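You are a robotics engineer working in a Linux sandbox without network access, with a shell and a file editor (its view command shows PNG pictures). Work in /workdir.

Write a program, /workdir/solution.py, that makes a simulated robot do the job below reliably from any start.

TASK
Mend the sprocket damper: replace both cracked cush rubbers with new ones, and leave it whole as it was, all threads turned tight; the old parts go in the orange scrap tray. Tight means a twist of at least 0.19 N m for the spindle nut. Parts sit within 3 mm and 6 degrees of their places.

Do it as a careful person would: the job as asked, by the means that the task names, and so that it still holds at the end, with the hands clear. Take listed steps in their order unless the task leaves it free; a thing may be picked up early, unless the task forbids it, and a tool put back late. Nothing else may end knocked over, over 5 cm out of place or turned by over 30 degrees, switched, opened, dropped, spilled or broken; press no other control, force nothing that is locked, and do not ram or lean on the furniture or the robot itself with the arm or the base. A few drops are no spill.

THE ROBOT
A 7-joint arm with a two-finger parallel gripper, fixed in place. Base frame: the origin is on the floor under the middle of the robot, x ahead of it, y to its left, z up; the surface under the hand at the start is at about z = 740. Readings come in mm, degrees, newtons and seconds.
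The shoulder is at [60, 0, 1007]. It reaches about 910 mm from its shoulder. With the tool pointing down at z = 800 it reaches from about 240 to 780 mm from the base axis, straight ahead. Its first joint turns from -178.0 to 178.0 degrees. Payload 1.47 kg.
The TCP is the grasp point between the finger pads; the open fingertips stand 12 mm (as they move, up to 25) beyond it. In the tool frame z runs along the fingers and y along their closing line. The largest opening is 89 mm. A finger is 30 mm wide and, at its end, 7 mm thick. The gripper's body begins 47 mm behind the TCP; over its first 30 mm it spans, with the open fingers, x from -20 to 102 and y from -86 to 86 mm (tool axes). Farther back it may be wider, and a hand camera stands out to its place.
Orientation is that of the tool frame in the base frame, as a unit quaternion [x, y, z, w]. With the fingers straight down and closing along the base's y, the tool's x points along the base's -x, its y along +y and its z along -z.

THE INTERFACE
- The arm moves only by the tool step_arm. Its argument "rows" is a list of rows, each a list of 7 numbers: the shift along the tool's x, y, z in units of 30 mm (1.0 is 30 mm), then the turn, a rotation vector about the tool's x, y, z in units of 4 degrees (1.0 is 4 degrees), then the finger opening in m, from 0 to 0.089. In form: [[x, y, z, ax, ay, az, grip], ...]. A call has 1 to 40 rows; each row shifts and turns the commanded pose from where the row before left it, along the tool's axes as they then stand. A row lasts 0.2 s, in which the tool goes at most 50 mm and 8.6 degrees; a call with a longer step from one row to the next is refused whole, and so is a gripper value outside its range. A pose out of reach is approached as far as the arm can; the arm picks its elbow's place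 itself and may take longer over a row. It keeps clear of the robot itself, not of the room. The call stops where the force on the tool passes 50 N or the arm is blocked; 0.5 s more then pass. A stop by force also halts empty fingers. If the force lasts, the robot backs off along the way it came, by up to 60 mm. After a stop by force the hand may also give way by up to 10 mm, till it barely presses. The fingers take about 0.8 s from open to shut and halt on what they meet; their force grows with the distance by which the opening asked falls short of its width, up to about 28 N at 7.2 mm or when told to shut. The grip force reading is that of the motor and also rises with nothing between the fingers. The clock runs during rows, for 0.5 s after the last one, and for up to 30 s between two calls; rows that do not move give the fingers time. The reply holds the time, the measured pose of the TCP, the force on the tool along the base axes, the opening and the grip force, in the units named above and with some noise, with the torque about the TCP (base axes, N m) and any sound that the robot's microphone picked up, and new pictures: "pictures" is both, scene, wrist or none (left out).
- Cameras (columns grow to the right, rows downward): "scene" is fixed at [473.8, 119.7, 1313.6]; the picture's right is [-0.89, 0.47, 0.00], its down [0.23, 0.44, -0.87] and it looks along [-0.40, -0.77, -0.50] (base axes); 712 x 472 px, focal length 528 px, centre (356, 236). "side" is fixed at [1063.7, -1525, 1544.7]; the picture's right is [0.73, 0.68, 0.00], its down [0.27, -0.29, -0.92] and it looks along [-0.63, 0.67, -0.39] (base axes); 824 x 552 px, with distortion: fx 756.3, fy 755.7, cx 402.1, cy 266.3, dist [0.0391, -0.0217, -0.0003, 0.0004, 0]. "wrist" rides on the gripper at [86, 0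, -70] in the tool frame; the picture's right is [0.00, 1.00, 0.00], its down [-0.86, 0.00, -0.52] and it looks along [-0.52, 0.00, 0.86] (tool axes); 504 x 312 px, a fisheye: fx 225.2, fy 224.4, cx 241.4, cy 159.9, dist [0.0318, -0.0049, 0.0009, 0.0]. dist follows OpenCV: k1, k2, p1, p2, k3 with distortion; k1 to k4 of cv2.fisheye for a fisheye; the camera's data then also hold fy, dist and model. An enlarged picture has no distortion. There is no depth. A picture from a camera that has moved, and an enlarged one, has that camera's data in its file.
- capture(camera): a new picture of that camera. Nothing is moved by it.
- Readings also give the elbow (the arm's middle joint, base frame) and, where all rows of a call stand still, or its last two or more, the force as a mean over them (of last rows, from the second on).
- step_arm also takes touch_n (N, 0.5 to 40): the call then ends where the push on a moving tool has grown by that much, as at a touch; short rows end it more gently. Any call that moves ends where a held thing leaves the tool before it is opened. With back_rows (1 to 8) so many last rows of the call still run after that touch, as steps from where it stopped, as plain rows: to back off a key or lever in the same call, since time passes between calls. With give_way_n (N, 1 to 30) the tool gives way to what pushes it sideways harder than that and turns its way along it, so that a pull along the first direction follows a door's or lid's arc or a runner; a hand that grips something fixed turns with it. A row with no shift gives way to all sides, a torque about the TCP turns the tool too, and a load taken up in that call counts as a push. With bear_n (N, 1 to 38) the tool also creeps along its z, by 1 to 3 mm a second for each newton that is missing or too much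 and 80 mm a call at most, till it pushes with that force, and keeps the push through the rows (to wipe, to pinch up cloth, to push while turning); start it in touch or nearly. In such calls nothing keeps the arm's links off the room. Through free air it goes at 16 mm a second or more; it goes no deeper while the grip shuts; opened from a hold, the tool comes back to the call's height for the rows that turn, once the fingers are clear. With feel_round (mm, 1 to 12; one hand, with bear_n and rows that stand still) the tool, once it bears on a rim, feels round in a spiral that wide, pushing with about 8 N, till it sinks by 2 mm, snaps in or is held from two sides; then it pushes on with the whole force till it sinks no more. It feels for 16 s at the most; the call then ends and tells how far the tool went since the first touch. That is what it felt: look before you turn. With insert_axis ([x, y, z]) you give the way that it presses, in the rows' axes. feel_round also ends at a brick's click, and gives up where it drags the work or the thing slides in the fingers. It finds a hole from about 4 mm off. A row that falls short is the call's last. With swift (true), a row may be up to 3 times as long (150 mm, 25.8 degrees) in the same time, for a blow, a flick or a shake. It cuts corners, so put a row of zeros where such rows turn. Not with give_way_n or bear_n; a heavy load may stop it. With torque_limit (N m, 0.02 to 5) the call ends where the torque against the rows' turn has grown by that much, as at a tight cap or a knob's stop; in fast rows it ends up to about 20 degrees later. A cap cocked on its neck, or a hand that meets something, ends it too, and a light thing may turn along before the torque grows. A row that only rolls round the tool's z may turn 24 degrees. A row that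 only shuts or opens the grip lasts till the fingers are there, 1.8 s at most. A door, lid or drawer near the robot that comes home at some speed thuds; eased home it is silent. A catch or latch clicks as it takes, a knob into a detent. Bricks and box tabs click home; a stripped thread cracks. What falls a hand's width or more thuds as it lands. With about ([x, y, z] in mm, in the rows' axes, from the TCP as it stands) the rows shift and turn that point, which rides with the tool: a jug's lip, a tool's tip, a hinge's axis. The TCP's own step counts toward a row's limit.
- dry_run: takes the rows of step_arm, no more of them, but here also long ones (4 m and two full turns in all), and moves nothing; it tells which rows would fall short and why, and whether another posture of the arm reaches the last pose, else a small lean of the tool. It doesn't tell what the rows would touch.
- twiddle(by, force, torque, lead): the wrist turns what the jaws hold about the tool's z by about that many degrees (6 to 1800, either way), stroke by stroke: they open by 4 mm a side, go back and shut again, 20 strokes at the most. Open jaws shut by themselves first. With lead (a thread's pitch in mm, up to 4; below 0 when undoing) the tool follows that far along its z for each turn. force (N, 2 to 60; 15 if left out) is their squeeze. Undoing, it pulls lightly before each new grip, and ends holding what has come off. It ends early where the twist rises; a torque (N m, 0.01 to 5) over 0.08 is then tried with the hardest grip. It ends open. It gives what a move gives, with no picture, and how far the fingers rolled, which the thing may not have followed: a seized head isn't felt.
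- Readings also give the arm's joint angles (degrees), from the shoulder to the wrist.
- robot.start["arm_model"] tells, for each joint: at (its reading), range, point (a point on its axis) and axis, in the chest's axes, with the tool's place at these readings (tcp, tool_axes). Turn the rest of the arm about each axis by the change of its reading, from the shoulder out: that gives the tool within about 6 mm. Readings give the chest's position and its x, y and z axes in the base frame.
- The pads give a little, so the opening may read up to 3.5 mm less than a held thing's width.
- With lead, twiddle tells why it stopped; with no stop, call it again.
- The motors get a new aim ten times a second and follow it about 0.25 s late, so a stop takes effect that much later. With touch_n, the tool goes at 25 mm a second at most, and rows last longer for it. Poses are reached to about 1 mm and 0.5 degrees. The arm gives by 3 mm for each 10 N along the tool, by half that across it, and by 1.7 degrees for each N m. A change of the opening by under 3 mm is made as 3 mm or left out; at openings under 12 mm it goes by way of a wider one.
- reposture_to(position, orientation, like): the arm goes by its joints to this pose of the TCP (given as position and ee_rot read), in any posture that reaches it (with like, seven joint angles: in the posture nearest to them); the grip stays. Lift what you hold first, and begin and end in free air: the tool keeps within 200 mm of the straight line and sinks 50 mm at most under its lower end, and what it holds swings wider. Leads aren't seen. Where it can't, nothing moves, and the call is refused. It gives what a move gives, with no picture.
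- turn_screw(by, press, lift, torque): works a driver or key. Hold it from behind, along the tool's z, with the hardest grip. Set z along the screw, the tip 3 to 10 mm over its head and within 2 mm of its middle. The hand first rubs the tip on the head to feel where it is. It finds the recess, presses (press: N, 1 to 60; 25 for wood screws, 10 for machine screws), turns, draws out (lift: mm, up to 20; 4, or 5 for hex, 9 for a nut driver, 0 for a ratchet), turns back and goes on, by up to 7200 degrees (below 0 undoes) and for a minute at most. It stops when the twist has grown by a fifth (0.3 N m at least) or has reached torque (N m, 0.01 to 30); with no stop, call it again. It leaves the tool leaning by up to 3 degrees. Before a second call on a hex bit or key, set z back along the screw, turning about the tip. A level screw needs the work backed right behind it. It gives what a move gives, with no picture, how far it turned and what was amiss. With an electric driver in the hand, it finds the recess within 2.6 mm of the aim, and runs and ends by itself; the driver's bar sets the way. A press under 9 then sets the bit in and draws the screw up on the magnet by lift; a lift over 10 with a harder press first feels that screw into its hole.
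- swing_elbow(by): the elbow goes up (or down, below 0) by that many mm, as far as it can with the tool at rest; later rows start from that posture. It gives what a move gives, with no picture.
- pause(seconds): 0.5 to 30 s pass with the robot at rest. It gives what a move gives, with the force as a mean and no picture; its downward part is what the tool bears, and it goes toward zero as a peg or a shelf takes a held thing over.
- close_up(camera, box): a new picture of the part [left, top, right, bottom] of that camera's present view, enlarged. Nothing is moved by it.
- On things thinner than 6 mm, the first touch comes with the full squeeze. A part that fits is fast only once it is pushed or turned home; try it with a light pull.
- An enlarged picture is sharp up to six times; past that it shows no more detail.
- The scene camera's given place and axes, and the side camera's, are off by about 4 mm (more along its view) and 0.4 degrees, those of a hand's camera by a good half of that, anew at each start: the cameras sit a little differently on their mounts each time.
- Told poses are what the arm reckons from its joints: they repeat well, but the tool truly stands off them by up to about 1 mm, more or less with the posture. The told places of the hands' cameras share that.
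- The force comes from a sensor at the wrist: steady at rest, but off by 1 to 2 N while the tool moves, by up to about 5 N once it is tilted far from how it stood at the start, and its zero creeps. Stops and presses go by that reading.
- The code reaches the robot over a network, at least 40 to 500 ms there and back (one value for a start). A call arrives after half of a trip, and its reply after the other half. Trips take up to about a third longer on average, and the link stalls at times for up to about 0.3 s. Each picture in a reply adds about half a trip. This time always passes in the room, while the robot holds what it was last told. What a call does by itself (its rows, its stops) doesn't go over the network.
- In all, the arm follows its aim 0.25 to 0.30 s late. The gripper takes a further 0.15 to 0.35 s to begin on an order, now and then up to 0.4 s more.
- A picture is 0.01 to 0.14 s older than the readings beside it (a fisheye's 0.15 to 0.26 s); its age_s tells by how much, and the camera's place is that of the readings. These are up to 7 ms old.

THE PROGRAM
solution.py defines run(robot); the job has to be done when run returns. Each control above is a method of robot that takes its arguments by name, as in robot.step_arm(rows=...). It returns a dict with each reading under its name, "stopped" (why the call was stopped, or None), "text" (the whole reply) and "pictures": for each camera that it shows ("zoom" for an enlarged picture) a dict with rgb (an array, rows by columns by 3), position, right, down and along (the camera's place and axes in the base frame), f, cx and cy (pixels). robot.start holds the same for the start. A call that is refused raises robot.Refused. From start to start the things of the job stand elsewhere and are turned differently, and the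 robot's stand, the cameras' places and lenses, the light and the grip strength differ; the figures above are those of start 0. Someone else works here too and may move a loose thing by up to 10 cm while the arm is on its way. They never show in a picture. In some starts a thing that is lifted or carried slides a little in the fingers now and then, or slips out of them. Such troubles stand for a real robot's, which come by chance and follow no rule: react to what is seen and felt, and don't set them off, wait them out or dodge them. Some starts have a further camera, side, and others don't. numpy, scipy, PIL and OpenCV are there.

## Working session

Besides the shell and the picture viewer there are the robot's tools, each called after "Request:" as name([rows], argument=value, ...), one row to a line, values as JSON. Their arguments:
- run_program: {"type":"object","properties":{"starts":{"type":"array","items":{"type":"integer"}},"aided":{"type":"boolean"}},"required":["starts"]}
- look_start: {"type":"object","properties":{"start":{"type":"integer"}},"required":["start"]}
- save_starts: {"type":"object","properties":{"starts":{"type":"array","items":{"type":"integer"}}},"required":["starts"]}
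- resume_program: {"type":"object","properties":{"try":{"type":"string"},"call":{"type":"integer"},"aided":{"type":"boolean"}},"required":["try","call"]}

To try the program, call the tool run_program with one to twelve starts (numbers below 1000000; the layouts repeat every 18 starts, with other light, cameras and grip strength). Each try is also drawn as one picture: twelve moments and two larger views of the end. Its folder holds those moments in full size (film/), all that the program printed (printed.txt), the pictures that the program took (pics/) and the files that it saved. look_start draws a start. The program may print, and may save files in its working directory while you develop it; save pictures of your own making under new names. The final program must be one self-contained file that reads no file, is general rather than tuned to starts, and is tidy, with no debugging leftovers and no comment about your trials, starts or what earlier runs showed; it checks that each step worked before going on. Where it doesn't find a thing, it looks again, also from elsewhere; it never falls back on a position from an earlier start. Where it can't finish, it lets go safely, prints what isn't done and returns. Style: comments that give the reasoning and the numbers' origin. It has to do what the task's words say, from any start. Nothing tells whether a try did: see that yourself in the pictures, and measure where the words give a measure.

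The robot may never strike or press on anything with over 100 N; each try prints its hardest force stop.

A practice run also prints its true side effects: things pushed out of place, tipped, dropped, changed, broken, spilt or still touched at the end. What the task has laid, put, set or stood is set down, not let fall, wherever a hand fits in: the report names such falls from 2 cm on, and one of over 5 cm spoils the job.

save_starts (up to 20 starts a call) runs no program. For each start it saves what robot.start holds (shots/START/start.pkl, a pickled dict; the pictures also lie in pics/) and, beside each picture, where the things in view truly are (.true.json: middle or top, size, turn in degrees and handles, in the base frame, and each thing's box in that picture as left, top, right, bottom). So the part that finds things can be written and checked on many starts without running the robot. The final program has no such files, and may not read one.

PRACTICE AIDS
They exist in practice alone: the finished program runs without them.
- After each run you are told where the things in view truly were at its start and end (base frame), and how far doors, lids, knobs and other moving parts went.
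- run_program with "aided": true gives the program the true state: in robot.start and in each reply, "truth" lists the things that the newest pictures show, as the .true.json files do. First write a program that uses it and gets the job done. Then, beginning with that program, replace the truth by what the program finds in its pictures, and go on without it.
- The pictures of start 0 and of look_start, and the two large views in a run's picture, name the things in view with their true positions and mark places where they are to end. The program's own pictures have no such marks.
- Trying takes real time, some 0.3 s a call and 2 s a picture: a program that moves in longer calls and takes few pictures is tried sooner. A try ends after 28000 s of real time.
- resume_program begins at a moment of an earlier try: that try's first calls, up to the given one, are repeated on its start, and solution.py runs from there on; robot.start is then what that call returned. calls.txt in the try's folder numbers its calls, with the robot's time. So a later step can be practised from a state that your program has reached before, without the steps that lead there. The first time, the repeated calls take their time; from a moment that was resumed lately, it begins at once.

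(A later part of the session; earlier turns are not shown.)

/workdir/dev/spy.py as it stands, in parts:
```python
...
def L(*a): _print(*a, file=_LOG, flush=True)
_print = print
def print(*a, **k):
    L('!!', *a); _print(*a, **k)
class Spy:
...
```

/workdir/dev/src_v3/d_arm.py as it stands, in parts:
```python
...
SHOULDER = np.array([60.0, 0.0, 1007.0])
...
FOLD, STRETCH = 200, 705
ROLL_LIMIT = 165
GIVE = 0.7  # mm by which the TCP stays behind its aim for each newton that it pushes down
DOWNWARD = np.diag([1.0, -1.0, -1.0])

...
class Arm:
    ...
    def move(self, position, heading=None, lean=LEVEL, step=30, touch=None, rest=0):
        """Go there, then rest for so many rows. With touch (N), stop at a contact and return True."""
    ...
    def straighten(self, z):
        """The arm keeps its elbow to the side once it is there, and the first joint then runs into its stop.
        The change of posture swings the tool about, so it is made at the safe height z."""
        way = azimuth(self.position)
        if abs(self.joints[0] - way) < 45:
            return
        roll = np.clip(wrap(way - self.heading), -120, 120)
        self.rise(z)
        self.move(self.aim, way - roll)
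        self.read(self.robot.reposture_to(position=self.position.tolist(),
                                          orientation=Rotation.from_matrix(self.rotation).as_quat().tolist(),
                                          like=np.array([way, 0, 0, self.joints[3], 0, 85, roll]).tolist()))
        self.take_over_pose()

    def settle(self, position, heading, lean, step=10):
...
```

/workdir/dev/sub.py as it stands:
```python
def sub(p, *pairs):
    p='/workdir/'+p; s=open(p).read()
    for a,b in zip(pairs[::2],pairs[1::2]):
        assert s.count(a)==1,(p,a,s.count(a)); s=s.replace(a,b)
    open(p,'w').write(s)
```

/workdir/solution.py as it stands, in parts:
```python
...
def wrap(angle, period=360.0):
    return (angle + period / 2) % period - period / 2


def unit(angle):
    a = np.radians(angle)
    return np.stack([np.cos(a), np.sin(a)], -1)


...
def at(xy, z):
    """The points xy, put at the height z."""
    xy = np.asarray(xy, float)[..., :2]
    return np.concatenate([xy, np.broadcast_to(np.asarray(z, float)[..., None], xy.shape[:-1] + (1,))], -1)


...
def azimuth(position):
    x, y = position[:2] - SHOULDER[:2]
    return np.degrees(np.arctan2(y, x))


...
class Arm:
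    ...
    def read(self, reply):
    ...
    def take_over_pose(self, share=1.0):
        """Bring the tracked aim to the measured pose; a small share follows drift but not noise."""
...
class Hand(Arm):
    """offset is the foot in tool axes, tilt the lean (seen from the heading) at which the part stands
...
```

Request:
run_program(starts=[160,161,162,163,164,165,166,167,168,169,170,171])

```text
start 160: the program ran to its end; ended at 871 s after 303 calls; force stops 0; side effects: none; picture: runs/048_start160/film.png
truly, at the start (base frame, mm): black cush rubber middle [553.0, -259.0, 753.0], turned -39.0 degrees; black cush rubber middle [535.0, -393.0, 819.0], turned 135.0 degrees; black cush rubber middle [404.0, -112.0, 753.0], turned -126.0 degrees; sprocket carrier middle [491.0, -400.0, 840.0], turned 135.0 degrees; wheel spacer middle [491.0, -400.0, 874.0], turned 135.0 degrees; spindle washer middle [491.0, -400.0, 884.0], turned 135.0 degrees; spindle nut middle [491.0, -400.0, 893.0], turned 135.0 degrees; cracked cush rubber middle [511.0, -439.0, 819.0], turned 135.0 degrees; cracked cush rubber middle [498.0, -356.0, 819.0], turned 135.0 degrees; w scrap top [342.0, -253.0, 744.0], turned -178.0 degrees; sprocket damper leaflet middle [317.0, -530.0, 873.0], turned 137.0 degrees
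truly, at the end (base frame, mm): black cush rubber middle [499.0, -357.0, 819.0], turned 20.0 degrees; black cush rubber middle [535.0, -393.0, 819.0], turned 135.0 degrees; black cush rubber middle [512.0, -439.0, 819.0], turned -85.0 degrees; sprocket carrier middle [491.0, -400.0, 840.0], turned 135.0 degrees; wheel spacer middle [491.0, -399.0, 874.0], turned -165.0 degrees; spindle washer middle [491.0, -400.0, 884.0], turned -155.0 degrees; spindle nut middle [491.0, -400.0, 893.0], turned -173.0 degrees; cracked cush rubber middle [374.0, -263.0, 757.0], turned 165.0 degrees; cracked cush rubber middle [321.0, -254.0, 757.0], turned -96.0 degrees; w scrap top [342.0, -253.0, 744.0], turned -178.0 degrees; orange scrap tray middle [342.0, -253.0, 755.0], turned -178.0 degrees; sprocket damper leaflet middle [317.0, -530.0, 873.0], turned 137.0 degrees
Done: both rubbers are replaced, the nut is tight, and the old rubbers are in the tray.

start 161: the program ran to its end; ended at 961 s after 363 calls; force stops 0; side effects: none; picture: runs/048_start161/film.png
truly, at the start (base frame, mm): black cush rubber middle [201.0, 621.0, 753.0], turned -65.0 degrees; black cush rubber middle [322.0, 606.0, 819.0], turned -135.0 degrees; black cush rubber middle [262.0, 731.0, 753.0], turned -27.0 degrees; sprocket carrier middle [329.0, 562.0, 840.0], turned -135.0 degrees; wheel spacer middle [329.0, 562.0, 874.0], turned -135.0 degrees; spindle washer middle [329.0, 562.0, 884.0], turned -135.0 degrees; spindle nut middle [329.0, 562.0, 893.0], turned -135.0 degrees; cracked cush rubber middle [368.0, 582.0, 819.0], turned -135.0 degrees; cracked cush rubber middle [285.0, 569.0, 819.0], turned -135.0 degrees; w scrap top [130.0, 490.0, 744.0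], turned -126.0 degrees; orange scrap tray middle [130.0, 490.0, 755.0], turned -126.0 degrees
truly, at the end (base frame, mm): black cush rubber middle [285.0, 570.0, 819.0], turned -72.0 degrees; black cush rubber middle [322.0, 606.0, 819.0], turned -135.0 degrees; black cush rubber middle [368.0, 583.0, 819.0], turned -78.0 degrees; sprocket carrier middle [329.0, 563.0, 840.0], turned -135.0 degrees; wheel spacer middle [329.0, 562.0, 874.0], turned -89.0 degrees; spindle washer middle [328.0, 562.0, 884.0], turned 155.0 degrees; spindle nut middle [329.0, 562.0, 893.0], turned -52.0 degrees; cracked cush rubber middle [116.0, 469.0, 757.0], turned 100.0 degrees; cracked cush rubber middle [146.0, 515.0, 757.0], turned -102.0 degrees; w scrap top [130.0, 490.0, 744.0], turned -126.0 degrees; orange scrap tray middle [130.0, 490.0, 755.0], turned -126.0 degrees; sprocket damper leaflet middle [463.0, 402.0, 873.0], turned -132.0 degrees
washer: it slipped out of the fingers
Done: both rubbers are replaced, the nut is tight, and the old rubbers are in the tray.

start 162: the program ran to its end; ended at 900 s after 305 calls; force stops 0; side effects: none; picture: runs/048_start162/film.png
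truly, at the start (base frame, mm): black cush rubber middle [193.0, -469.0, 753.0], turned -89.0 degrees; black cush rubber middle [100.0, -606.0, 819.0], turned 90.0 degrees; black cush rubber middle [205.0, -296.0, 753.0], turned -70.0 degrees; black cush rubber middle [51.0, -538.0, 819.0], turned 90.0 degrees; sprocket carrier middle [65.0, -580.0, 840.0], turned 90.0 degrees; wheel spacer middle [65.0, -580.0, 874.0], turned 90.0 degrees; spindle washer middle [65.0, -580.0, 884.0], turned 90.0 degrees; spindle nut middle [65.0, -580.0, 893.0], turned 90.0 degrees; cracked cush rubber middle [51.0, -622.0, 819.0], turned 90.0 degrees; cracked cush rubber middle [100.0, -554.0, 819.0], turned 90.0 degrees; w scrap top [89.0, -394.0, 744.0], turned 86.0 degrees; orange scrap tray middle [89.0, -394.0, 755.0], turned 86.0 degrees
truly, at the end (base frame, mm): black cush rubber middle [100.0, -555.0, 819.0], turned -150.0 degrees; black cush rubber middle [100.0, -606.0, 819.0], turned 90.0 degrees; black cush rubber middle [51.0, -622.0, 819.0], turned -92.0 degrees; black cush rubber middle [51.0, -538.0, 819.0], turned 90.0 degrees; sprocket carrier middle [65.0, -580.0, 840.0], turned 89.0 degrees; wheel spacer middle [65.0, -580.0, 874.0], turned 103.0 degrees; spindle washer middle [64.0, -580.0, 884.0], turned 10.0 degrees; spindle nut middle [65.0, -580.0, 893.0], turned -162.0 degrees; cracked cush rubber middle [91.0, -364.0, 757.0], turned 75.0 degrees; cracked cush rubber middle [85.0, -420.0, 757.0], turned -66.0 degrees; w scrap top [89.0, -394.0, 744.0], turned 86.0 degrees; orange scrap tray middle [89.0, -394.0, 755.0], turned 86.0 degrees; sprocket damper leaflet middle [-136.0, -497.0, 873.0], turned 90.0 degrees
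Done: both rubbers are replaced, the nut is tight, and the old rubbers are in the tray.

start 163: the program ran to its end; ended at 724 s after 276 calls; force stops 0; side effects: none; picture: runs/048_start163/film.png
truly, at the start (base frame, mm): black cush rubber middle [274.0, -343.0, 753.0], turned 85.0 degrees; black cush rubber middle [506.0, -400.0, 819.0], turned 180.0 degrees; black cush rubber middle [462.0, -289.0, 753.0], turned 10.0 degrees; sprocket carrier middle [480.0, -435.0, 840.0], turned 180.0 degrees; wheel spacer middle [480.0, -435.0, 874.0], turned 180.0 degrees; spindle washer middle [480.0, -435.0, 884.0], turned 180.0 degrees; spindle nut middle [480.0, -435.0, 893.0], turned 180.0 degrees; cracked cush rubber middle [522.0, -449.0, 819.0], turned 180.0 degrees; cracked cush rubber middle [454.0, -399.0, 819.0], turned 180.0 degrees; w scrap top [260.0, -463.0, 744.0], turned -179.0 degrees; orange scrap tray middle [260.0, -463.0, 755.0], turned -179.0 degrees; sprocket damper leaflet middle [431.0, -647.0, 873.0], turned 179.0 degrees
truly, at the end (base frame, mm): black cush rubber middle [522.0, -449.0, 819.0], turned 175.0 degrees; black cush rubber middle [506.0, -400.0, 819.0], turned 180.0 degrees; black cush rubber middle [454.0, -400.0, 819.0], turned -57.0 degrees; sprocket carrier middle [480.0, -435.0, 840.0], turned -180.0 degrees; wheel spacer middle [558.0, -303.0, 748.0], turned -40.0 degrees; spindle washer middle [392.0, -303.0, 742.0], turned -136.0 degrees; spindle nut middle [347.0, -356.0, 747.0], turned -65.0 degrees; cracked cush rubber middle [287.0, -465.0, 757.0], turned 170.0 degrees; cracked cush rubber middle [233.0, -465.0, 757.0], turned 22.0 degrees; w scrap top [260.0, -463.0, 744.0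], turned -179.0 degrees; sprocket damper leaflet middle [431.0, -647.0, 873.0], turned 179.0 degrees; orange scrap tray middle [260.0, -463.0, 755.0], turned -179.0 degrees
spacer: it found no way there; nothing moved
spacer: it found no way there; nothing moved
spacer: it found no way there; nothing moved
spacer: it found no way there; nothing moved
spacer: it found no way there; nothing moved
spacer: it found no way there; nothing moved
spacer: it found no way there; nothing moved
spacer: it found no way there; nothing moved
spacer: it found no way there; nothing moved
spacer: it found no way there; nothing moved
spacer: it found no way there; nothing moved
spacer: it found no way there; nothing moved
spacer: it found no way there; nothing moved
Not done: the spacer could not be brought to its place. the spacer is not fitted; the washer is not fitted; the nut is not fitted

start 164: the program ran to its end; ended at 1238 s after 403 calls; force stops 0; side effects: none; picture: runs/048_start164/film.png
truly, at the start (base frame, mm): black cush rubber middle [421.0, 49.0, 753.0], turned 73.0 degrees; black cush rubber middle [420.0, 286.0, 819.0], turned -45.0 degrees; black cush rubber middle [409.0, 126.0, 753.0], turned 167.0 degrees; black cush rubber middle [502.0, 273.0, 819.0], turned -45.0 degrees; sprocket carrier middle [463.0, 293.0, 840.0], turned -45.0 degrees; wheel spacer middle [463.0, 293.0, 874.0], turned -45.0 degrees; spindle washer middle [463.0, 293.0, 884.0], turned -45.0 degrees; spindle nut middle [463.0, 293.0, 893.0], turned -45.0 degrees; cracked cush rubber middle [443.0, 333.0, 819.0], turned -45.0 degrees; cracked cush rubber middle [456.0, 250.0, 819.0], turned -45.0 degrees; w scrap top [562.0, 124.0, 744.0], turned -48.0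 degrees; orange scrap tray middle [562.0, 124.0, 755.0], turned -48.0 degrees
truly, at the end (base frame, mm): black cush rubber middle [456.0, 250.0, 819.0], turned 38.0 degrees; black cush rubber middle [420.0, 286.0, 819.0], turned -45.0 degrees; black cush rubber middle [443.0, 333.0, 819.0], turned -179.0 degrees; black cush rubber middle [503.0, 273.0, 819.0], turned -45.0 degrees; sprocket carrier middle [463.0, 293.0, 840.0], turned -45.0 degrees; wheel spacer middle [463.0, 293.0, 874.0], turned -179.0 degrees; spindle washer middle [463.0, 294.0, 884.0], turned -50.0 degrees; spindle nut middle [463.0, 293.0, 893.0], turned 147.0 degrees; cracked cush rubber middle [580.0, 109.0, 757.0], turned 116.0 degrees; cracked cush rubber middle [538.0, 139.0, 757.0], turned -25.0 degrees; w scrap top [562.0, 124.0, 744.0], turned -48.0 degrees; orange scrap tray middle [562.0, 124.0, 755.0], turned -48.0 degrees; sprocket damper leaflet middle [598.0, 443.0, 873.0], turned -47.0 degrees
nut: it slipped out of the fingers
nut: the fingers did not come down beside it
Done: both rubbers are replaced, the nut is tight, and the old rubbers are in the tray.

start 165: the program ran to its end; ended at 970 s after 304 calls; force stops 0; side effects: none; picture: runs/048_start165/film.png
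truly, at the start (base frame, mm): black cush rubber middle [408.0, -61.0, 753.0], turned -42.0 degrees; black cush rubber middle [535.0, -322.0, 819.0], turned 135.0 degrees; black cush rubber middle [492.0, -157.0, 753.0], turned -136.0 degrees; black cush rubber middle [452.0, -309.0, 819.0], turned 135.0 degrees; sprocket carrier middle [492.0, -329.0, 840.0], turned 135.0 degrees; wheel spacer middle [492.0, -329.0, 874.0], turned 135.0 degrees; spindle washer middle [492.0, -329.0, 884.0], turned 135.0 degrees; spindle nut middle [492.0, -329.0, 893.0], turned 135.0 degrees; cracked cush rubber middle [498.0, -285.0, 819.0], turned 135.0 degrees; w scrap top [350.0, -186.0, 744.0], turned 138.0 degrees; orange scrap tray middle [350.0, -186.0, 755.0], turned 138.0 degrees
truly, at the end (base frame, mm): black cush rubber middle [512.0, -368.0, 819.0], turned -62.0 degrees; black cush rubber middle [535.0, -322.0, 819.0], turned 135.0 degrees; black cush rubber middle [499.0, -285.0, 819.0], turned -157.0 degrees; black cush rubber middle [452.0, -309.0, 819.0], turned 135.0 degrees; sprocket carrier middle [491.0, -329.0, 840.0], turned 135.0 degrees; wheel spacer middle [491.0, -329.0, 874.0], turned 149.0 degrees; spindle washer middle [492.0, -328.0, 884.0], turned 106.0 degrees; spindle nut middle [492.0, -329.0, 893.0], turned -84.0 degrees; cracked cush rubber middle [336.0, -171.0, 757.0], turned 127.0 degrees; cracked cush rubber middle [371.0, -205.0, 757.0], turned -135.0 degrees; w scrap top [350.0, -186.0, 744.0], turned 138.0 degrees; orange scrap tray middle [350.0, -186.0, 755.0], turned 138.0 degrees; sprocket damper leaflet middle [327.0, -454.0, 873.0], turned 137.0 degrees
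Done: both rubbers are replaced, the nut is tight, and the old rubbers are in the tray.

start 166: the program ran to its end; ended at 883 s after 301 calls; force stops 0; side effects: none; picture: runs/048_start166/film.png
truly, at the start (base frame, mm): black cush rubber middle [-41.0, -548.0, 753.0], turned 71.0 degrees; black cush rubber middle [145.0, -561.0, 819.0], turned -135.0 degrees; black cush rubber middle [-128.0, -630.0, 753.0], turned 127.0 degrees; black cush rubber middle [132.0, -644.0, 819.0], turned -135.0 degrees; sprocket carrier middle [152.0, -605.0, 840.0], turned -135.0 degrees; wheel spacer middle [152.0, -605.0, 874.0], turned -135.0 degrees; spindle washer middle [152.0, -605.0, 884.0], turned -135.0 degrees; spindle nut middle [152.0, -605.0, 893.0], turned -135.0 degrees; cracked cush rubber middle [109.0, -598.0, 819.0], turned -135.0 degrees; w scrap top [35.0, -743.0, 744.0], turned -146.0 degrees; orange scrap tray middle [35.0, -743.0, 755.0], turned -146.0 degrees; sprocket damper leaflet middle [306.0, -745.0, 873.0], turned -135.0 degrees
truly, at the end (base frame, mm): black cush rubber middle [191.0, -585.0, 819.0], turned 40.0 degrees; black cush rubber middle [145.0, -561.0, 819.0], turned -135.0 degrees; black cush rubber middle [108.0, -598.0, 819.0], turned 91.0 degrees; black cush rubber middle [132.0, -644.0, 819.0], turned -135.0 degrees; sprocket carrier middle [152.0, -605.0, 840.0], turned -136.0 degrees; wheel spacer middle [152.0, -604.0, 874.0], turned -106.0 degrees; spindle washer middle [152.0, -604.0, 884.0], turned -115.0 degrees; spindle nut middle [152.0, -605.0, 893.0], turned -71.0 degrees; cracked cush rubber middle [49.0, -713.0, 757.0], turned -45.0 degrees; cracked cush rubber middle [5.0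, -744.0, 757.0], turned -71.0 degrees; w scrap top [35.0, -744.0, 744.0], turned -146.0 degrees; orange scrap tray middle [35.0, -744.0, 755.0], turned -146.0 degrees; sprocket damper leaflet middle [306.0, -745.0, 873.0], turned -135.0 degrees
Done: both rubbers are replaced, the nut is tight, and the old rubbers are in the tray.

start 167: the program ran to its end; ended at 991 s after 303 calls; force stops 0; side effects: none; picture: runs/048_start167/film.png
truly, at the start (base frame, mm): black cush rubber middle [228.0, -327.0, 753.0], turned 54.0 degrees; black cush rubber middle [506.0, -399.0, 819.0], turned 180.0 degrees; black cush rubber middle [284.0, -313.0, 753.0], turned 163.0 degrees; black cush rubber middle [438.0, -449.0, 819.0], turned 180.0 degrees; sprocket carrier middle [480.0, -435.0, 840.0], turned 180.0 degrees; wheel spacer middle [480.0, -435.0, 874.0], turned 180.0 degrees; spindle washer middle [480.0, -435.0, 884.0], turned -180.0 degrees; spindle nut middle [480.0, -435.0, 893.0], turned -180.0 degrees; cracked cush rubber middle [522.0, -449.0, 819.0], turned 180.0 degrees; cracked cush rubber middle [454.0, -399.0, 819.0], turned 180.0 degrees; w scrap top [276.0, -471.0, 744.0], turned 168.0 degrees; orange scrap tray middle [276.0, -471.0, 755.0], turned 168.0 degrees
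truly, at the end (base frame, mm): black cush rubber middle [455.0, -400.0, 819.0], turned 38.0 degrees; black cush rubber middle [506.0, -399.0, 819.0], turned -180.0 degrees; black cush rubber middle [522.0, -449.0, 819.0], turned 144.0 degrees; black cush rubber middle [438.0, -449.0, 819.0], turned 180.0 degrees; sprocket carrier middle [480.0, -435.0, 840.0], turned 180.0 degrees; wheel spacer middle [480.0, -435.0, 874.0], turned -178.0 degrees; spindle washer middle [480.0, -435.0, 884.0], turned -126.0 degrees; spindle nut middle [480.0, -435.0, 893.0], turned -72.0 degrees; cracked cush rubber middle [246.0, -467.0, 757.0], turned 155.0 degrees; cracked cush rubber middle [299.0, -478.0, 757.0], turned 14.0 degrees; w scrap top [276.0, -471.0, 744.0], turned 168.0 degrees; orange scrap tray middle [276.0, -471.0, 755.0], turned 168.0 degrees; sprocket damper leaflet middle [520.0, -652.0, 873.0], turned -180.0 degrees
Done: both rubbers are replaced, the nut is tight, and the old rubbers are in the tray.

start 168: the program ran to its end; ended at 898 s after 304 calls; force stops 0; side effects: none; picture: runs/048_start168/film.png
truly, at the start (base frame, mm): black cush rubber middle [431.0, 4.0, 753.0], turned 173.0 degrees; black cush rubber middle [549.0, 256.0, 819.0], turned -90.0 degrees; black cush rubber middle [437.0, 262.0, 753.0], turned 141.0 degrees; black cush rubber middle [599.0, 188.0, 819.0], turned -90.0 degrees; sprocket carrier middle [585.0, 230.0, 840.0], turned -90.0 degrees; wheel spacer middle [585.0, 230.0, 874.0], turned -90.0 degrees; spindle washer middle [585.0, 230.0, 884.0], turned -90.0 degrees; spindle nut middle [585.0, 230.0, 893.0], turned -90.0 degrees; cracked cush rubber middle [599.0, 272.0, 819.0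], turned -90.0 degrees; cracked cush rubber middle [549.0, 204.0, 819.0], turned -90.0 degrees; w scrap top [586.0, 35.0, 744.0], turned -79.0 degrees
truly, at the end (base frame, mm): black cush rubber middle [550.0, 204.0, 819.0], turned -166.0 degrees; black cush rubber middle [549.0, 256.0, 819.0], turned -90.0 degrees; black cush rubber middle [599.0, 272.0, 819.0], turned 87.0 degrees; black cush rubber middle [599.0, 188.0, 819.0], turned -90.0 degrees; sprocket carrier middle [585.0, 230.0, 840.0], turned -90.0 degrees; wheel spacer middle [585.0, 230.0, 874.0], turned -102.0 degrees; spindle washer middle [585.0, 230.0, 884.0], turned -102.0 degrees; spindle nut middle [585.0, 230.0, 893.0], turned 19.0 degrees; cracked cush rubber middle [594.0, 11.0, 757.0], turned -94.0 degrees; cracked cush rubber middle [573.0, 58.0, 757.0], turned 125.0 degrees; w scrap top [586.0, 35.0, 744.0], turned -79.0 degrees; orange scrap tray middle [586.0, 35.0, 755.0], turned -79.0 degrees; sprocket damper leaflet middle [793.0, 236.0, 873.0], turned -89.0 degrees
Done: both rubbers are replaced, the nut is tight, and the old rubbers are in the tray.

start 169: the program ran to its end; ended at 946 s after 341 calls; force stops 0; side effects: none; picture: runs/048_start169/film.png
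truly, at the start (base frame, mm): black cush rubber middle [479.0, 480.0, 819.0], turned -90.0 degrees; black cush rubber middle [291.0, 327.0, 753.0], turned 165.0 degrees; black cush rubber middle [399.0, 506.0, 819.0], turned -90.0 degrees; black cush rubber middle [244.0, 215.0, 753.0], turned 167.0 degrees; black cush rubber middle [449.0, 438.0, 819.0], turned -90.0 degrees; sprocket carrier middle [435.0, 480.0, 840.0], turned -90.0 degrees; wheel spacer middle [435.0, 480.0, 874.0], turned -90.0 degrees; spindle washer middle [435.0, 480.0, 884.0], turned -90.0 degrees; spindle nut middle [435.0, 480.0, 893.0], turned -90.0 degrees; cracked cush rubber middle [449.0, 522.0, 819.0], turned -90.0 degrees; cracked cush rubber middle [399.0, 454.0, 819.0], turned -90.0 degrees; w scrap top [448.0, 292.0, 744.0], turned 123.0 degrees
truly, at the end (base frame, mm): black cush rubber middle [479.0, 480.0, 819.0], turned -90.0 degrees; black cush rubber middle [449.0, 522.0, 819.0], turned 140.0 degrees; black cush rubber middle [399.0, 506.0, 819.0], turned -90.0 degrees; black cush rubber middle [400.0, 454.0, 819.0], turned -60.0 degrees; black cush rubber middle [449.0, 438.0, 819.0], turned -90.0 degrees; sprocket carrier middle [435.0, 480.0, 840.0], turned -90.0 degrees; wheel spacer middle [435.0, 480.0, 874.0], turned -88.0 degrees; spindle washer middle [435.0, 480.0, 884.0], turned -91.0 degrees; spindle nut middle [435.0, 480.0, 893.0], turned -33.0 degrees; cracked cush rubber middle [463.0, 269.0, 757.0], turned 110.0 degrees; cracked cush rubber middle [432.0, 317.0, 757.0], turned -31.0 degrees; w scrap top [448.0, 292.0, 744.0], turned 123.0 degrees; orange scrap tray middle [448.0, 292.0, 755.0], turned 123.0 degrees; sprocket damper leaflet middle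 [647.0, 525.0, 873.0], turned -90.0 degrees
new rubber: the fingers shut to 0.0 mm
Done: both rubbers are replaced, the nut is tight, and the old rubbers are in the tray.

start 170: the program ran to its end; ended at 876 s after 310 calls; force stops 0; side effects: none; picture: runs/048_start170/film.png
truly, at the start (base frame, mm): black cush rubber middle [276.0, 302.0, 753.0], turned 135.0 degrees; black cush rubber middle [399.0, 506.0, 819.0], turned -90.0 degrees; black cush rubber middle [272.0, 422.0, 753.0], turned 170.0 degrees; black cush rubber middle [449.0, 438.0, 819.0], turned -90.0 degrees; sprocket carrier middle [435.0, 480.0, 840.0], turned -90.0 degrees; wheel spacer middle [435.0, 480.0, 874.0], turned -90.0 degrees; spindle washer middle [435.0, 480.0, 884.0], turned -90.0 degrees; spindle nut middle [435.0, 480.0, 893.0], turned -90.0 degrees; cracked cush rubber middle [449.0, 522.0, 819.0], turned -90.0 degrees; cracked cush rubber middle [399.0, 454.0, 819.0], turned -90.0 degrees; w scrap top [437.0, 254.0, 744.0], turned -88.0 degrees; orange scrap tray middle [437.0, 254.0, 755.0], turned -88.0 degrees
truly, at the end (base frame, mm): black cush rubber middle [449.0, 522.0, 819.0], turned 141.0 degrees; black cush rubber middle [399.0, 506.0, 819.0], turned -90.0 degrees; black cush rubber middle [399.0, 455.0, 819.0], turned 81.0 degrees; sprocket carrier middle [435.0, 480.0, 840.0], turned -90.0 degrees; wheel spacer middle [435.0, 480.0, 874.0], turned -171.0 degrees; spindle washer middle [435.0, 480.0, 884.0], turned -131.0 degrees; spindle nut middle [435.0, 480.0, 893.0], turned -97.0 degrees; cracked cush rubber middle [440.0, 227.0, 757.0], turned 82.0 degrees; cracked cush rubber middle [439.0, 284.0, 757.0],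 turned -61.0 degrees; w scrap top [437.0, 254.0, 744.0], turned -88.0 degrees; orange scrap tray middle [437.0, 254.0, 755.0], turned -88.0 degrees; sprocket damper leaflet middle [635.0, 479.0, 873.0], turned -88.0 degrees
Done: both rubbers are replaced, the nut is tight, and the old rubbers are in the tray.

start 171: the program ran to its end; ended at 1099 s after 376 calls; force stops 0; side effects: none; picture: runs/048_start171/film.png
truly, at the start (base frame, mm): black cush rubber middle [324.0, 432.0, 753.0], turned -77.0 degrees; black cush rubber middle [44.0, 549.0, 819.0], turned 0.0 degrees; black cush rubber middle [158.0, 460.0, 753.0], turned -71.0 degrees; black cush rubber middle [112.0, 599.0, 819.0], turned 0.0 degrees; sprocket carrier middle [70.0, 585.0, 840.0], turned 0.0 degrees; wheel spacer middle [70.0, 585.0, 874.0], turned 0.0 degrees; spindle washer middle [70.0, 585.0, 884.0], turned 0.0 degrees; spindle nut middle [70.0, 585.0, 893.0], turned 0.0 degrees; cracked cush rubber middle [28.0, 599.0, 819.0], turned 0.0 degrees; cracked cush rubber middle [96.0, 549.0, 819.0], turned 0.0 degrees; w scrap top [280.0, 559.0, 744.0], turned -131.0 degrees; orange scrap tray middle [280.0, 559.0, 755.0], turned -131.0 degrees
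truly, at the end (base frame, mm): black cush rubber middle [96.0, 550.0, 819.0], turned -113.0 degrees; black cush rubber middle [44.0, 549.0, 819.0], turned 0.0 degrees; black cush rubber middle [28.0, 598.0, 819.0], turned -22.0 degrees; black cush rubber middle [111.0, 599.0, 819.0], turned 0.0 degrees; sprocket carrier middle [69.0, 585.0, 840.0], turned 0.0 degrees; wheel spacer middle [70.0, 585.0, 874.0], turned 5.0 degrees; spindle washer middle [70.0, 585.0, 884.0], turned -5.0 degrees; spindle nut middle [70.0, 585.0, 893.0], turned 38.0 degrees; cracked cush rubber middle [262.0, 540.0, 757.0], turned 95.0 degrees; cracked cush rubber middle [298.0, 581.0, 757.0], turned -46.0 degrees; w scrap top [280.0, 559.0, 744.0], turned -131.0 degrees; orange scrap tray middle [280.0, 559.0, 755.0], turned -131.0 degrees; sprocket damper leaflet middle [70.0, 801.0, 873.0], turned 0.0 degrees
carrier: it slipped out of the fingers
nut: it slipped out of the fingers
Done: both rubbers are replaced, the nut is tight, and the old rubbers are in the tray.
```

```bash
cd /workdir && ls runs | tail -13 | tr '\n' ' '; echo; tail -45 runs/048_start163/calls.txt | tr '\n' ';'; echo; grep -c reposture runs/048_start163/calls.txt; grep reposture runs/048_start163/calls.txt | tr '\n' ';'; echo; cat dev/spy.py; md5sum solution.py runs/048_start163/solution.py
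```

```text
047_start159 048_start160 048_start161 048_start162 048_start163 048_start164 048_start165 048_start166 048_start167 048_start168 048_start169 048_start170 048_start171 
219 639.9 s step_arm;220 640.9 s step_arm;221 642.8 s step_arm;222 644.5 s step_arm;223 647.4 s step_arm;224 648.6 s step_arm;225 648.9 s close_up;226 653.2 s step_arm;227 654.4 s step_arm;228 654.8 s close_up;229 659.0 s step_arm;230 660.2 s step_arm;231 660.6 s close_up;232 663.2 s step_arm;233 665.5 s step_arm;234 665.8 s close_up;235 667.8 s step_arm;236 669.1 s step_arm;237 671.2 s step_arm;238 672.8 s step_arm;239 674.5 s step_arm;240 678.8 s step_arm;241 681.2 s step_arm;242 683.1 s step_arm;243 684.5 s step_arm;244 685.9 s step_arm;245 687.2 s step_arm;246 688.6 s step_arm;247 690.0 s step_arm;248 691.4 s step_arm;249 692.8 s step_arm;250 694.1 s step_arm;251 695.5 s step_arm;252 696.9 s step_arm;253 698.3 s step_arm;254 699.7 s step_arm;255 703.3 s step_arm;256 706.0 s step_arm;257 708.4 s step_arm;258 710.2 s step_arm;259 711.7 s step_arm;260 713.4 s step_arm;261 715.0 s step_arm;262 715.4 s close_up;263 723.4 s step_arm;
0


# ---------------- dev logging ----------------
import pickle, traceback, functools, time
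np.set_printoptions(precision=1, suppress=True, linewidth=200)
_LOG = open('log.txt', 'w'); _DATA = []
def L(*a): _print(*a, file=_LOG, flush=True)
_print = print
def print(*a, **k):
    L('!!', *a); _print(*a, **k)
class Spy:
    def __init__(s, robot): s.r = robot; s.start = robot.start; s.truth = robot.start.get('truth', []); s.t = 0; s.n = 0; s.Refused = robot.Refused
    def __getattr__(s, name):
        def call(**kw):
            r = getattr(s.r, name)(**kw); s.n += 1
            if 'truth' in r: s.truth = r['truth']
            if 't' in r:
                s.t = r['t']; s.last = r
                opts = {k: v for k, v in kw.items() if k != 'rows'}
                extra = ' | '.join(x for x in r['text'].split('\n') if not x.startswith('stopped') and x.split(':')[0] not in ('t','position','ee_rot','ft_force','wrist_torque','finger_gap','gripper_force','joint angles','elbow','chest position','chest axes','stopped','mean force',"joints allow a turn about the tool's z of"))
                L('      #%d t%.0f' % (s.n, s.t), name[:4], len(kw.get('rows', [])), opts or '', r['position'], 'F', r['ft_force'], 'gap', r['finger_gap'], r['gripper_force'], 'q1 %+.0f' % (r['joint angles'][0] - azimuth(np.array(r['position']))), 'q7', r['joint angles'][6], 'ez %d' % r['elbow'][2], (r['stopped'] or '').replace('stopped in ', '').replace('the force on the tool changed by as much as was asked; the commanded pose', 'TOUCH')[:60], extra.replace('stopped','')[:160])
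            return r
        return call
_S = None
_NAMES = {'nut': 'spindle nut', 'washer': 'spindle washer', 'spacer': 'wheel spacer', 'carrier': 'sprocket carrier', 'new rubber': 'black cush', 'cracked rubber': 'cracked cush'}
def _true(name, near):
    T = [t for t in _S.truth if _NAMES.get(name, name) in t['name'] and 'centre' in t]
    return min(T, key=lambda t: norm(np.array(t['centre']) - near)) if T else None
def _wrap(cls, name, after=None, quiet=False):
    f = getattr(cls, name)
    @functools.wraps(f)
    def g(self, *a, **k):
        if not quiet: L('>', name, *[x.name for x in a if isinstance(x, Part)], '#%d t%.0f' % (_S.n, _S.t))
        r = f(self, *a, **k)
        if after: after(self, r, *a)
        return r
    setattr(cls, name, g)
def _survey(s, r):
    b = s.bench; t = _true('carrier', at(b.hub, 840))
    L('  SURVEY z %.1f' % b.z, 'mount', s.eye.mount.round(2), 'hub', b.hub, t and b.hub - t['centre'][:2], 'tray', b.tray, 'spares', [(p.pose[:2], p.place) for p in r[1]])
_sightings = sightings; _LAST = []
def sightings(*a, **k):
    r = _sightings(*a, **k); _LAST[:] = r; return r
_sight = Scout.sight
def _sight2(s, part):
    try: _sight(s, part); ok = True
    except Trouble: ok = False; raise
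    finally:
        t = _true(part.name, part.middle)
        L('  SIGHT', part.name, 'scores %.2f %.2f' % (_LAST[0][1], _LAST[1][1]) if len(_LAST) > 1 else _LAST, part.pose if ok else 'none', t and ('true', t['centre'], t['tilt'], 'err', part.pose[:2] - t['centre'][:2]))
Scout.sight = _sight2
def _tilt(r): return np.degrees(np.arccos(min(1, abs(r[2, 2]))))
def _guesses(s, r, part, views, stand):
    t = _true(part.name, at(stand, 760))
    L('  GUESS', part.name, 'stand', stand, ' | '.join('%.2f %s t%.0f' % (sc, m, _tilt(rot)) for sc, m, rot in r[:4]), t and ('true', t['centre'], t['tilt']))
    _DATA.append(dict(tag='far', name=part.name, pics=[v.picture for v in views], mount=s.eye.mount, truth=t, stand=stand, bench=dict(plate=s.bench.plate, hub=s.bench.hub, tray=s.bench.tray, parts=[(p.name, p.pose.copy(), p.place, p.seat, p is part) for p in s.bench.parts])))
_refined = Solid.refined; _R = []
def _ref(self, views, m, r):
    out = _refined(self, views, m, r); _R[:] = [out, views, m, r]; return out
Solid.refined = _ref
def _placed(b, r, part, middle, rotation):
    t = _true(part.name, middle)
    L('  FOUND', part.name, 'score %.2f' % _R[0][0], part.place, middle, 'tilt %.0f' % _tilt(rotation), t and ('true', t['centre'], t['tilt'], 'err', middle - t['centre']))
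    _DATA.append(dict(tag='near', name=part.name, pics=[v.picture for v in _R[1]], truth=t, guess=_R[2:], out=_R[0]))
for _n in 'find slide take_off pick_up salvage park scrap fit press_home check_scrap stand_down'.split(): _wrap(Job, _n)
for _n in 'hunt find_tray'.split(): _wrap(Scout, _n)
_wrap(Scout, 'sight_on_seat', lambda s, r, p, f: L('  FOUND ON SEAT', p.name, r, p.pose, 'seat', p.seat, 'score %.2f' % _LAST[0][1]))
_wrap(Scout, 'survey', _survey); _wrap(Scout, 'guesses', _guesses, True); _wrap(Bench, 'place', _placed, True)
_wrap(Arm, 'wipe', lambda h, r, s, p: L('  salvage WAY OUT', s), True)
_wrap(Job, 'best_heading', lambda j, r, *a: L('  HEAD %.0f room %.0f' % r, a[1]), True)
_wrap(Hand, 'close_on', lambda h, r, *a: L('  GRIP gap', h.gap, 'offset', h.offset, 'tilt', h.tilt), True)
_wrap(Arm, 'feel_height', lambda h, r, xy, e, m: L('  FELT %.1f' % (r - e)), True)
_wrap(Scout, 'cracked_rubbers', lambda s, r, *a: L('  RUBBERS', [(p.pose[:2], (_true('cracked rubber', p.pose[:3]) or {}).get('centre')) for p in r]))
_run = run
def run(robot):
    global _S
    _S = Spy(robot)
    try: _run(_S)
    except Exception: L(traceback.format_exc()); _print(traceback.format_exc()[-600:])
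    finally:
        for d in _DATA: d['pics'] = [{**p, 'rgb': cv2.imencode('.jpg', p['rgb'], [cv2.IMWRITE_JPEG_QUALITY, 97])[1]} for p in d['pics']]
        pickle.dump(_DATA, open('data.pkl', 'wb'))
eba0ffdfee067d4893897d42cfc074be  solution.py
eba0ffdfee067d4893897d42cfc074be  runs/048_start163/solution.py
```

View /workdir/runs/048_start163/film.png

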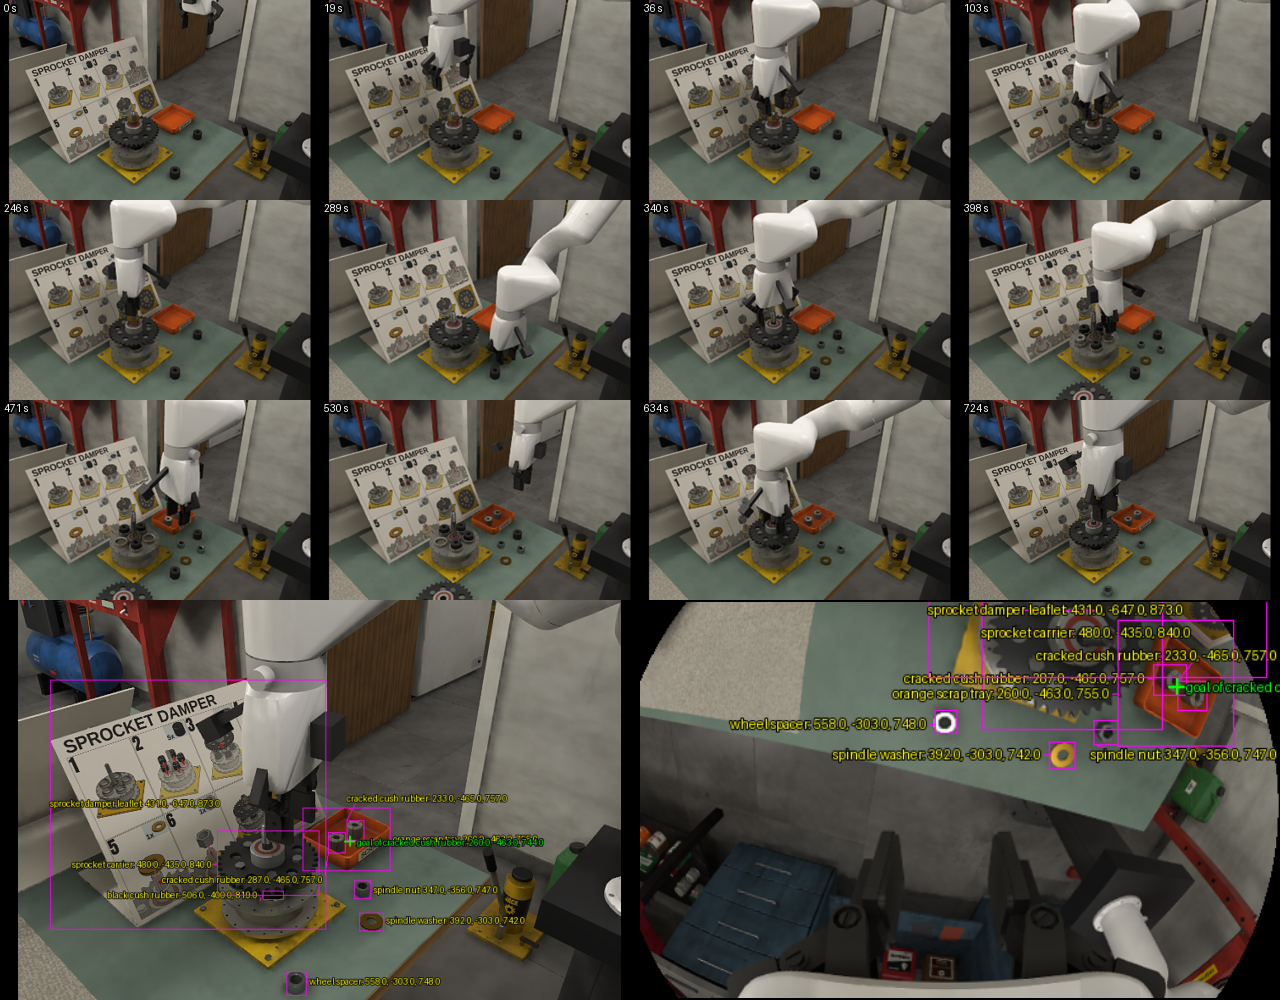

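```bash
cd /workdir && cp solution.py dev/final_048.py && cat src/*.py > solution.py && cat >> solution.py <<'E'


def run(robot):
    h = Hand(robot)
    h.opening = 0
    print('start', h.position, 'heading', h.heading, 'joints', h.joints, 'elbow', h.elbow, 'az', azimuth(h.position), 'gap', h.gap)
    print([(j['at'], j['range']) for j in robot.start['arm_model']['joints']] if 'arm_model' in robot.start and isinstance(robot.start['arm_model'], dict) and 'joints' in robot.start['arm_model'] else robot.start.get('arm_model'))
    def go(tag, like):
        try:
            kw = dict(position=h.position.tolist(), orientation=Rotation.from_matrix(h.rotation).as_quat().tolist())
            if like is not None: kw['like'] = [float(v) for v in like]
            h.read(robot.reposture_to(**kw)); h.take_over_pose()
            print(tag, 'OK', h.joints, h.elbow, h.position); return True
        except robot.Refused as e:
            print(tag, 'refused', e)
    way = azimuth(h.position); roll = np.clip(wrap(way - h.heading), -120, 120)
    go('same', [way, 0, 0, h.joints[3], 0, 85, roll])
    for share in (0.5, 0.25):
        like = np.array(h.joints) + share * (np.array([way, 0, 0, h.joints[3], 0, 85, roll]) - h.joints)
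        go('share %s' % share, like)
    go('again', [way, 0, 0, h.joints[3], 0, 85, roll])
E
```

```text
(no output)
```

Request:
resume_program(try="048_start163", call=243)

```text
start 163: the program ran to its end; ended at 686 s after 4 calls; force stops 0; side effects: w spacer is still touched; picture: runs/049_start163/film.png
truly, at the start (base frame, mm): black cush rubber middle [274.0, -343.0, 753.0], turned 85.0 degrees; black cush rubber middle [506.0, -400.0, 819.0], turned 180.0 degrees; black cush rubber middle [462.0, -289.0, 753.0], turned 10.0 degrees; sprocket carrier middle [480.0, -435.0, 840.0], turned 180.0 degrees; wheel spacer middle [480.0, -435.0, 874.0], turned 180.0 degrees; spindle washer middle [480.0, -435.0, 884.0], turned 180.0 degrees; spindle nut middle [480.0, -435.0, 893.0], turned 180.0 degrees; cracked cush rubber middle [522.0, -449.0, 819.0], turned 180.0 degrees; cracked cush rubber middle [454.0, -399.0, 819.0], turned 180.0 degrees; w scrap top [260.0, -463.0, 744.0], turned -179.0 degrees; orange scrap tray middle [260.0, -463.0, 755.0], turned -179.0 degrees; sprocket damper leaflet middle [431.0, -647.0, 873.0], turned 179.0 degrees
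truly, at the end (base frame, mm): black cush rubber middle [522.0, -449.0, 819.0], turned 175.0 degrees; black cush rubber middle [506.0, -400.0, 819.0], turned 180.0 degrees; black cush rubber middle [454.0, -400.0, 819.0], turned -57.0 degrees; sprocket carrier middle [480.0, -435.0, 840.0], turned -180.0 degrees; wheel spacer middle [323.0, -294.0, 1090.0], turned -134.0 degrees; spindle washer middle [392.0, -303.0, 742.0], turned -136.0 degrees; spindle nut middle [347.0, -356.0, 747.0], turned -65.0 degrees; cracked cush rubber middle [287.0, -465.0, 757.0], turned 170.0 degrees; cracked cush rubber middle [233.0, -465.0, 757.0], turned 22.0 degrees; w scrap top [260.0, -463.0, 744.0], turned -179.0 degrees; orange scrap tray middle [260.0, -463.0, 755.0], turned -179.0 degrees
start [ 322.6 -294.3 1110.2] heading -168.17985934708202 joints [75.1, 24.0, -136.0, 109.0, 16.5, 88.8, 104.5] elbow [117.0, 72.0, 1290.0] az -48.25788894042552 gap 24.8
{'at': [-74.02, -3.69, -0.07, 101.91, -0.05, 81.83, 105.93], 'range': [[-175.0, 175.0], [-116.0, 118.0], [-175.0, 175.0], [-3.0, 181.0], [-175.0, 175.0], [-95.0, 178.0], [-175.0, 175.0]], 'point': [[60.0, 0.0, 0.0], [60.0, 0.0, 0.0], [54.8, 18.1, 292.4], [69.2, -32.3, 295.8], [165.2, -368.9, 323.5], [165.2, -368.9, 323.5], [185.9, -441.9, 226.5]], 'axis': [[0.0, 0.0, 1.0], [0.9613, 0.2754, 0.0], [-0.0177, 0.0619, 0.9979], [0.9617, 0.2742, 0.0001], [0.2714, -0.9518, -0.143], [0.9616, 0.2743, -0.0007], [-0.0009, 0.0006, -1.0]], 'slides': [False, False, False, False, False, False, False], 'tcp': [185.8, -441.8, 76.7], 'tool_axes': [[-1.0, 0.0002, 0.0009], [0.0002, 1.0, 0.0006], [-0.0009, 0.0006, -1.0]]}
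same refused it found no way there; nothing moved
share 0.5 refused it found no way there; nothing moved
share 0.25 OK [70.3, 26.0, -133.0, 108.8, 18.8, 89.6, 102.2] [127.9, 78.0, 1285.8] [ 322.7 -294.4 1110.1]
again refused it found no way there; nothing moved
```

```bash
cd /workdir && python - <<'E'
import sys; sys.path.insert(0,'dev')
from sub import sub
sub('src/d_arm.py',
'''        The change of posture swings the tool about, so it is made at the safe height z."""
''','''        The change of posture is made at the safe height z, and with the upper arm upright, where it swings
        the tool about the least. It is only a precaution, so the work goes on if it is refused."""
''',
'''        self.move(self.aim, way - roll)
        self.read(self.robot.reposture_to(position=self.position.tolist(),
                                          orientation=Rotation.from_matrix(self.rotation).as_quat().tolist(),
                                          like=np.array([way, 0, 0, self.joints[3], 0, 85, roll]).tolist()))
        self.take_over_pose()
''','''        self.move(at(SHOULDER[:2] + UPRIGHT_REACH * unit(way), z), way - roll, step=25)
        with suppress(self.robot.Refused):
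            self.read(self.robot.swing_elbow(by=150))
        with suppress(self.robot.Refused):
            self.read(self.robot.reposture_to(position=self.position.tolist(),
                                              orientation=Rotation.from_matrix(self.rotation).as_quat().tolist(),
                                              like=np.array([way, 0, 0, self.joints[3], 0, 85, roll]).tolist()))
        self.take_over_pose()
''',
'''ROLL_LIMIT = 165
''','''ROLL_LIMIT = 165
UPRIGHT_REACH = 475  # the TCP's distance from the shoulder's axis when the upper arm is upright and the hand aloft
''')
E
cat > dev/posture.py <<'E'


def run(robot):
    S = Spy(robot)
    class Loud:
        start = robot.start; Refused = robot.Refused
        def __getattr__(s, name):
            def call(**kw):
                try: r = getattr(S, name)(**kw)
                except robot.Refused as e: L('   REFUSED', name, e); raise
                L('        ', name, r['joint angles'], r['elbow']); return r
            return call
    h = Hand(Loud()); h.opening = 0
    def off(): return h.joints[0] - azimuth(h.position)
    def trial(tag):
        before = (round(off()), h.joints[1])
        L('== straighten', tag)
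        h.straighten(1110)
        _print(tag, 'q1 off, q2:', before, '->', (round(off()), h.joints[1]), 'elbow z', h.elbow[2])
    trial('as found')
    way = azimuth(h.position)
    for r, z, by in ((390, 1110, -12), (330, 1110, -25), (475, 1110, -15), (475, 1110, -60), (560, 1110, -40), (390, 1110, -60), (640, 1110, -90)):
        h.move(at(SHOULDER[:2] + 520 * unit(way), z), way - 40)
        h.read(h.robot.swing_elbow(by=by)); h.take_over_pose()
        h.move(at(SHOULDER[:2] + r * unit(way), z), way - 40)
        trial('r %d by %d' % (r, by))
    for d in (170, -100, 100):
        try:
            h.move(at(SHOULDER[:2] + 475 * unit(way), 1110), way - 40)
            h.read(h.robot.reposture_to(position=h.position.tolist(), orientation=Rotation.from_matrix(h.rotation).as_quat().tolist(), like=[float(way + d), 0., float(-d), h.joints[3], 0., 85., 40.])); h.take_over_pose()
            h.move(at(SHOULDER[:2] + (560 if d != 100 else 340) * unit(way), 1110), way - 40)
            trial('flip %d' % d)
        except (robot.Refused, Trouble) as e: _print('flip', d, e)
E
cat src/*.py dev/spy.py dev/posture.py > solution.py && python -m py_compile solution.py && awk 'length>120' src/*.py
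```

```text
(no output)
```

Request:
resume_program(try="048_start163", call=243)

```text
start 163: the program ran to its end; ended at 794 s after 58 calls; force stops 0; side effects: w spacer is still touched; picture: runs/050_start163/film.png
truly, at the start (base frame, mm): black cush rubber middle [274.0, -343.0, 753.0], turned 85.0 degrees; black cush rubber middle [506.0, -400.0, 819.0], turned 180.0 degrees; black cush rubber middle [462.0, -289.0, 753.0], turned 10.0 degrees; sprocket carrier middle [480.0, -435.0, 840.0], turned 180.0 degrees; wheel spacer middle [480.0, -435.0, 874.0], turned 180.0 degrees; spindle washer middle [480.0, -435.0, 884.0], turned 180.0 degrees; spindle nut middle [480.0, -435.0, 893.0], turned 180.0 degrees; cracked cush rubber middle [522.0, -449.0, 819.0], turned 180.0 degrees; cracked cush rubber middle [454.0, -399.0, 819.0], turned 180.0 degrees; w scrap top [260.0, -463.0, 744.0], turned -179.0 degrees; orange scrap tray middle [260.0, -463.0, 755.0], turned -179.0 degrees; sprocket damper leaflet middle [431.0, -647.0, 873.0], turned 179.0 degrees
truly, at the end (base frame, mm): black cush rubber middle [522.0, -449.0, 819.0], turned 175.0 degrees; black cush rubber middle [506.0, -400.0, 819.0], turned 180.0 degrees; black cush rubber middle [454.0, -400.0, 819.0], turned -57.0 degrees; sprocket carrier middle [480.0, -435.0, 840.0], turned -180.0 degrees; wheel spacer middle [375.0, -355.0, 1090.0], turned -53.0 degrees; spindle washer middle [392.0, -303.0, 742.0], turned -136.0 degrees; spindle nut middle [347.0, -356.0, 747.0], turned -65.0 degrees; cracked cush rubber middle [287.0, -465.0, 757.0], turned 170.0 degrees; cracked cush rubber middle [233.0, -465.0, 757.0], turned 22.0 degrees; w scrap top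 [260.0, -463.0, 744.0], turned -179.0 degrees; orange scrap tray middle [260.0, -463.0, 755.0], turned -179.0 degrees; sprocket damper leaflet middle [431.0, -647.0, 873.0], turned 179.0 degrees
as found q1 off, q2: (123, 24.0) -> (118, 0.5) elbow z 1299.9
r 390 by -12 q1 off, q2: (72, -32.9) -> (53, -0.1) elbow z 1300.0
r 330 by -25 q1 off, q2: (112, 45.7) -> (59, 0.0) elbow z 1300.0
r 475 by -15 q1 off, q2: (84, 16.6) -> (46, 0.3) elbow z 1299.9
r 475 by -60 q1 off, q2: (73, 41.1) -> (70, 0.7) elbow z 1300.1
r 560 by -40 q1 off, q2: (46, 40.6) -> (63, 0.0) elbow z 1300.1
r 390 by -60 q1 off, q2: (88, 51.0) -> (59, 0.6) elbow z 1300.0
r 640 by -90 q1 off, q2: (28, 54.4) -> (28, 54.4) elbow z 1176.1
flip 170 q1 off, q2: (158, -21.1) -> (148, 0.0) elbow z 1300.0
flip -100 q1 off, q2: (41, 31.2) -> (41, 31.2) elbow z 1245.9
flip 100 q1 off, q2: (62, -39.8) -> (42, -0.2) elbow z 1299.9
```

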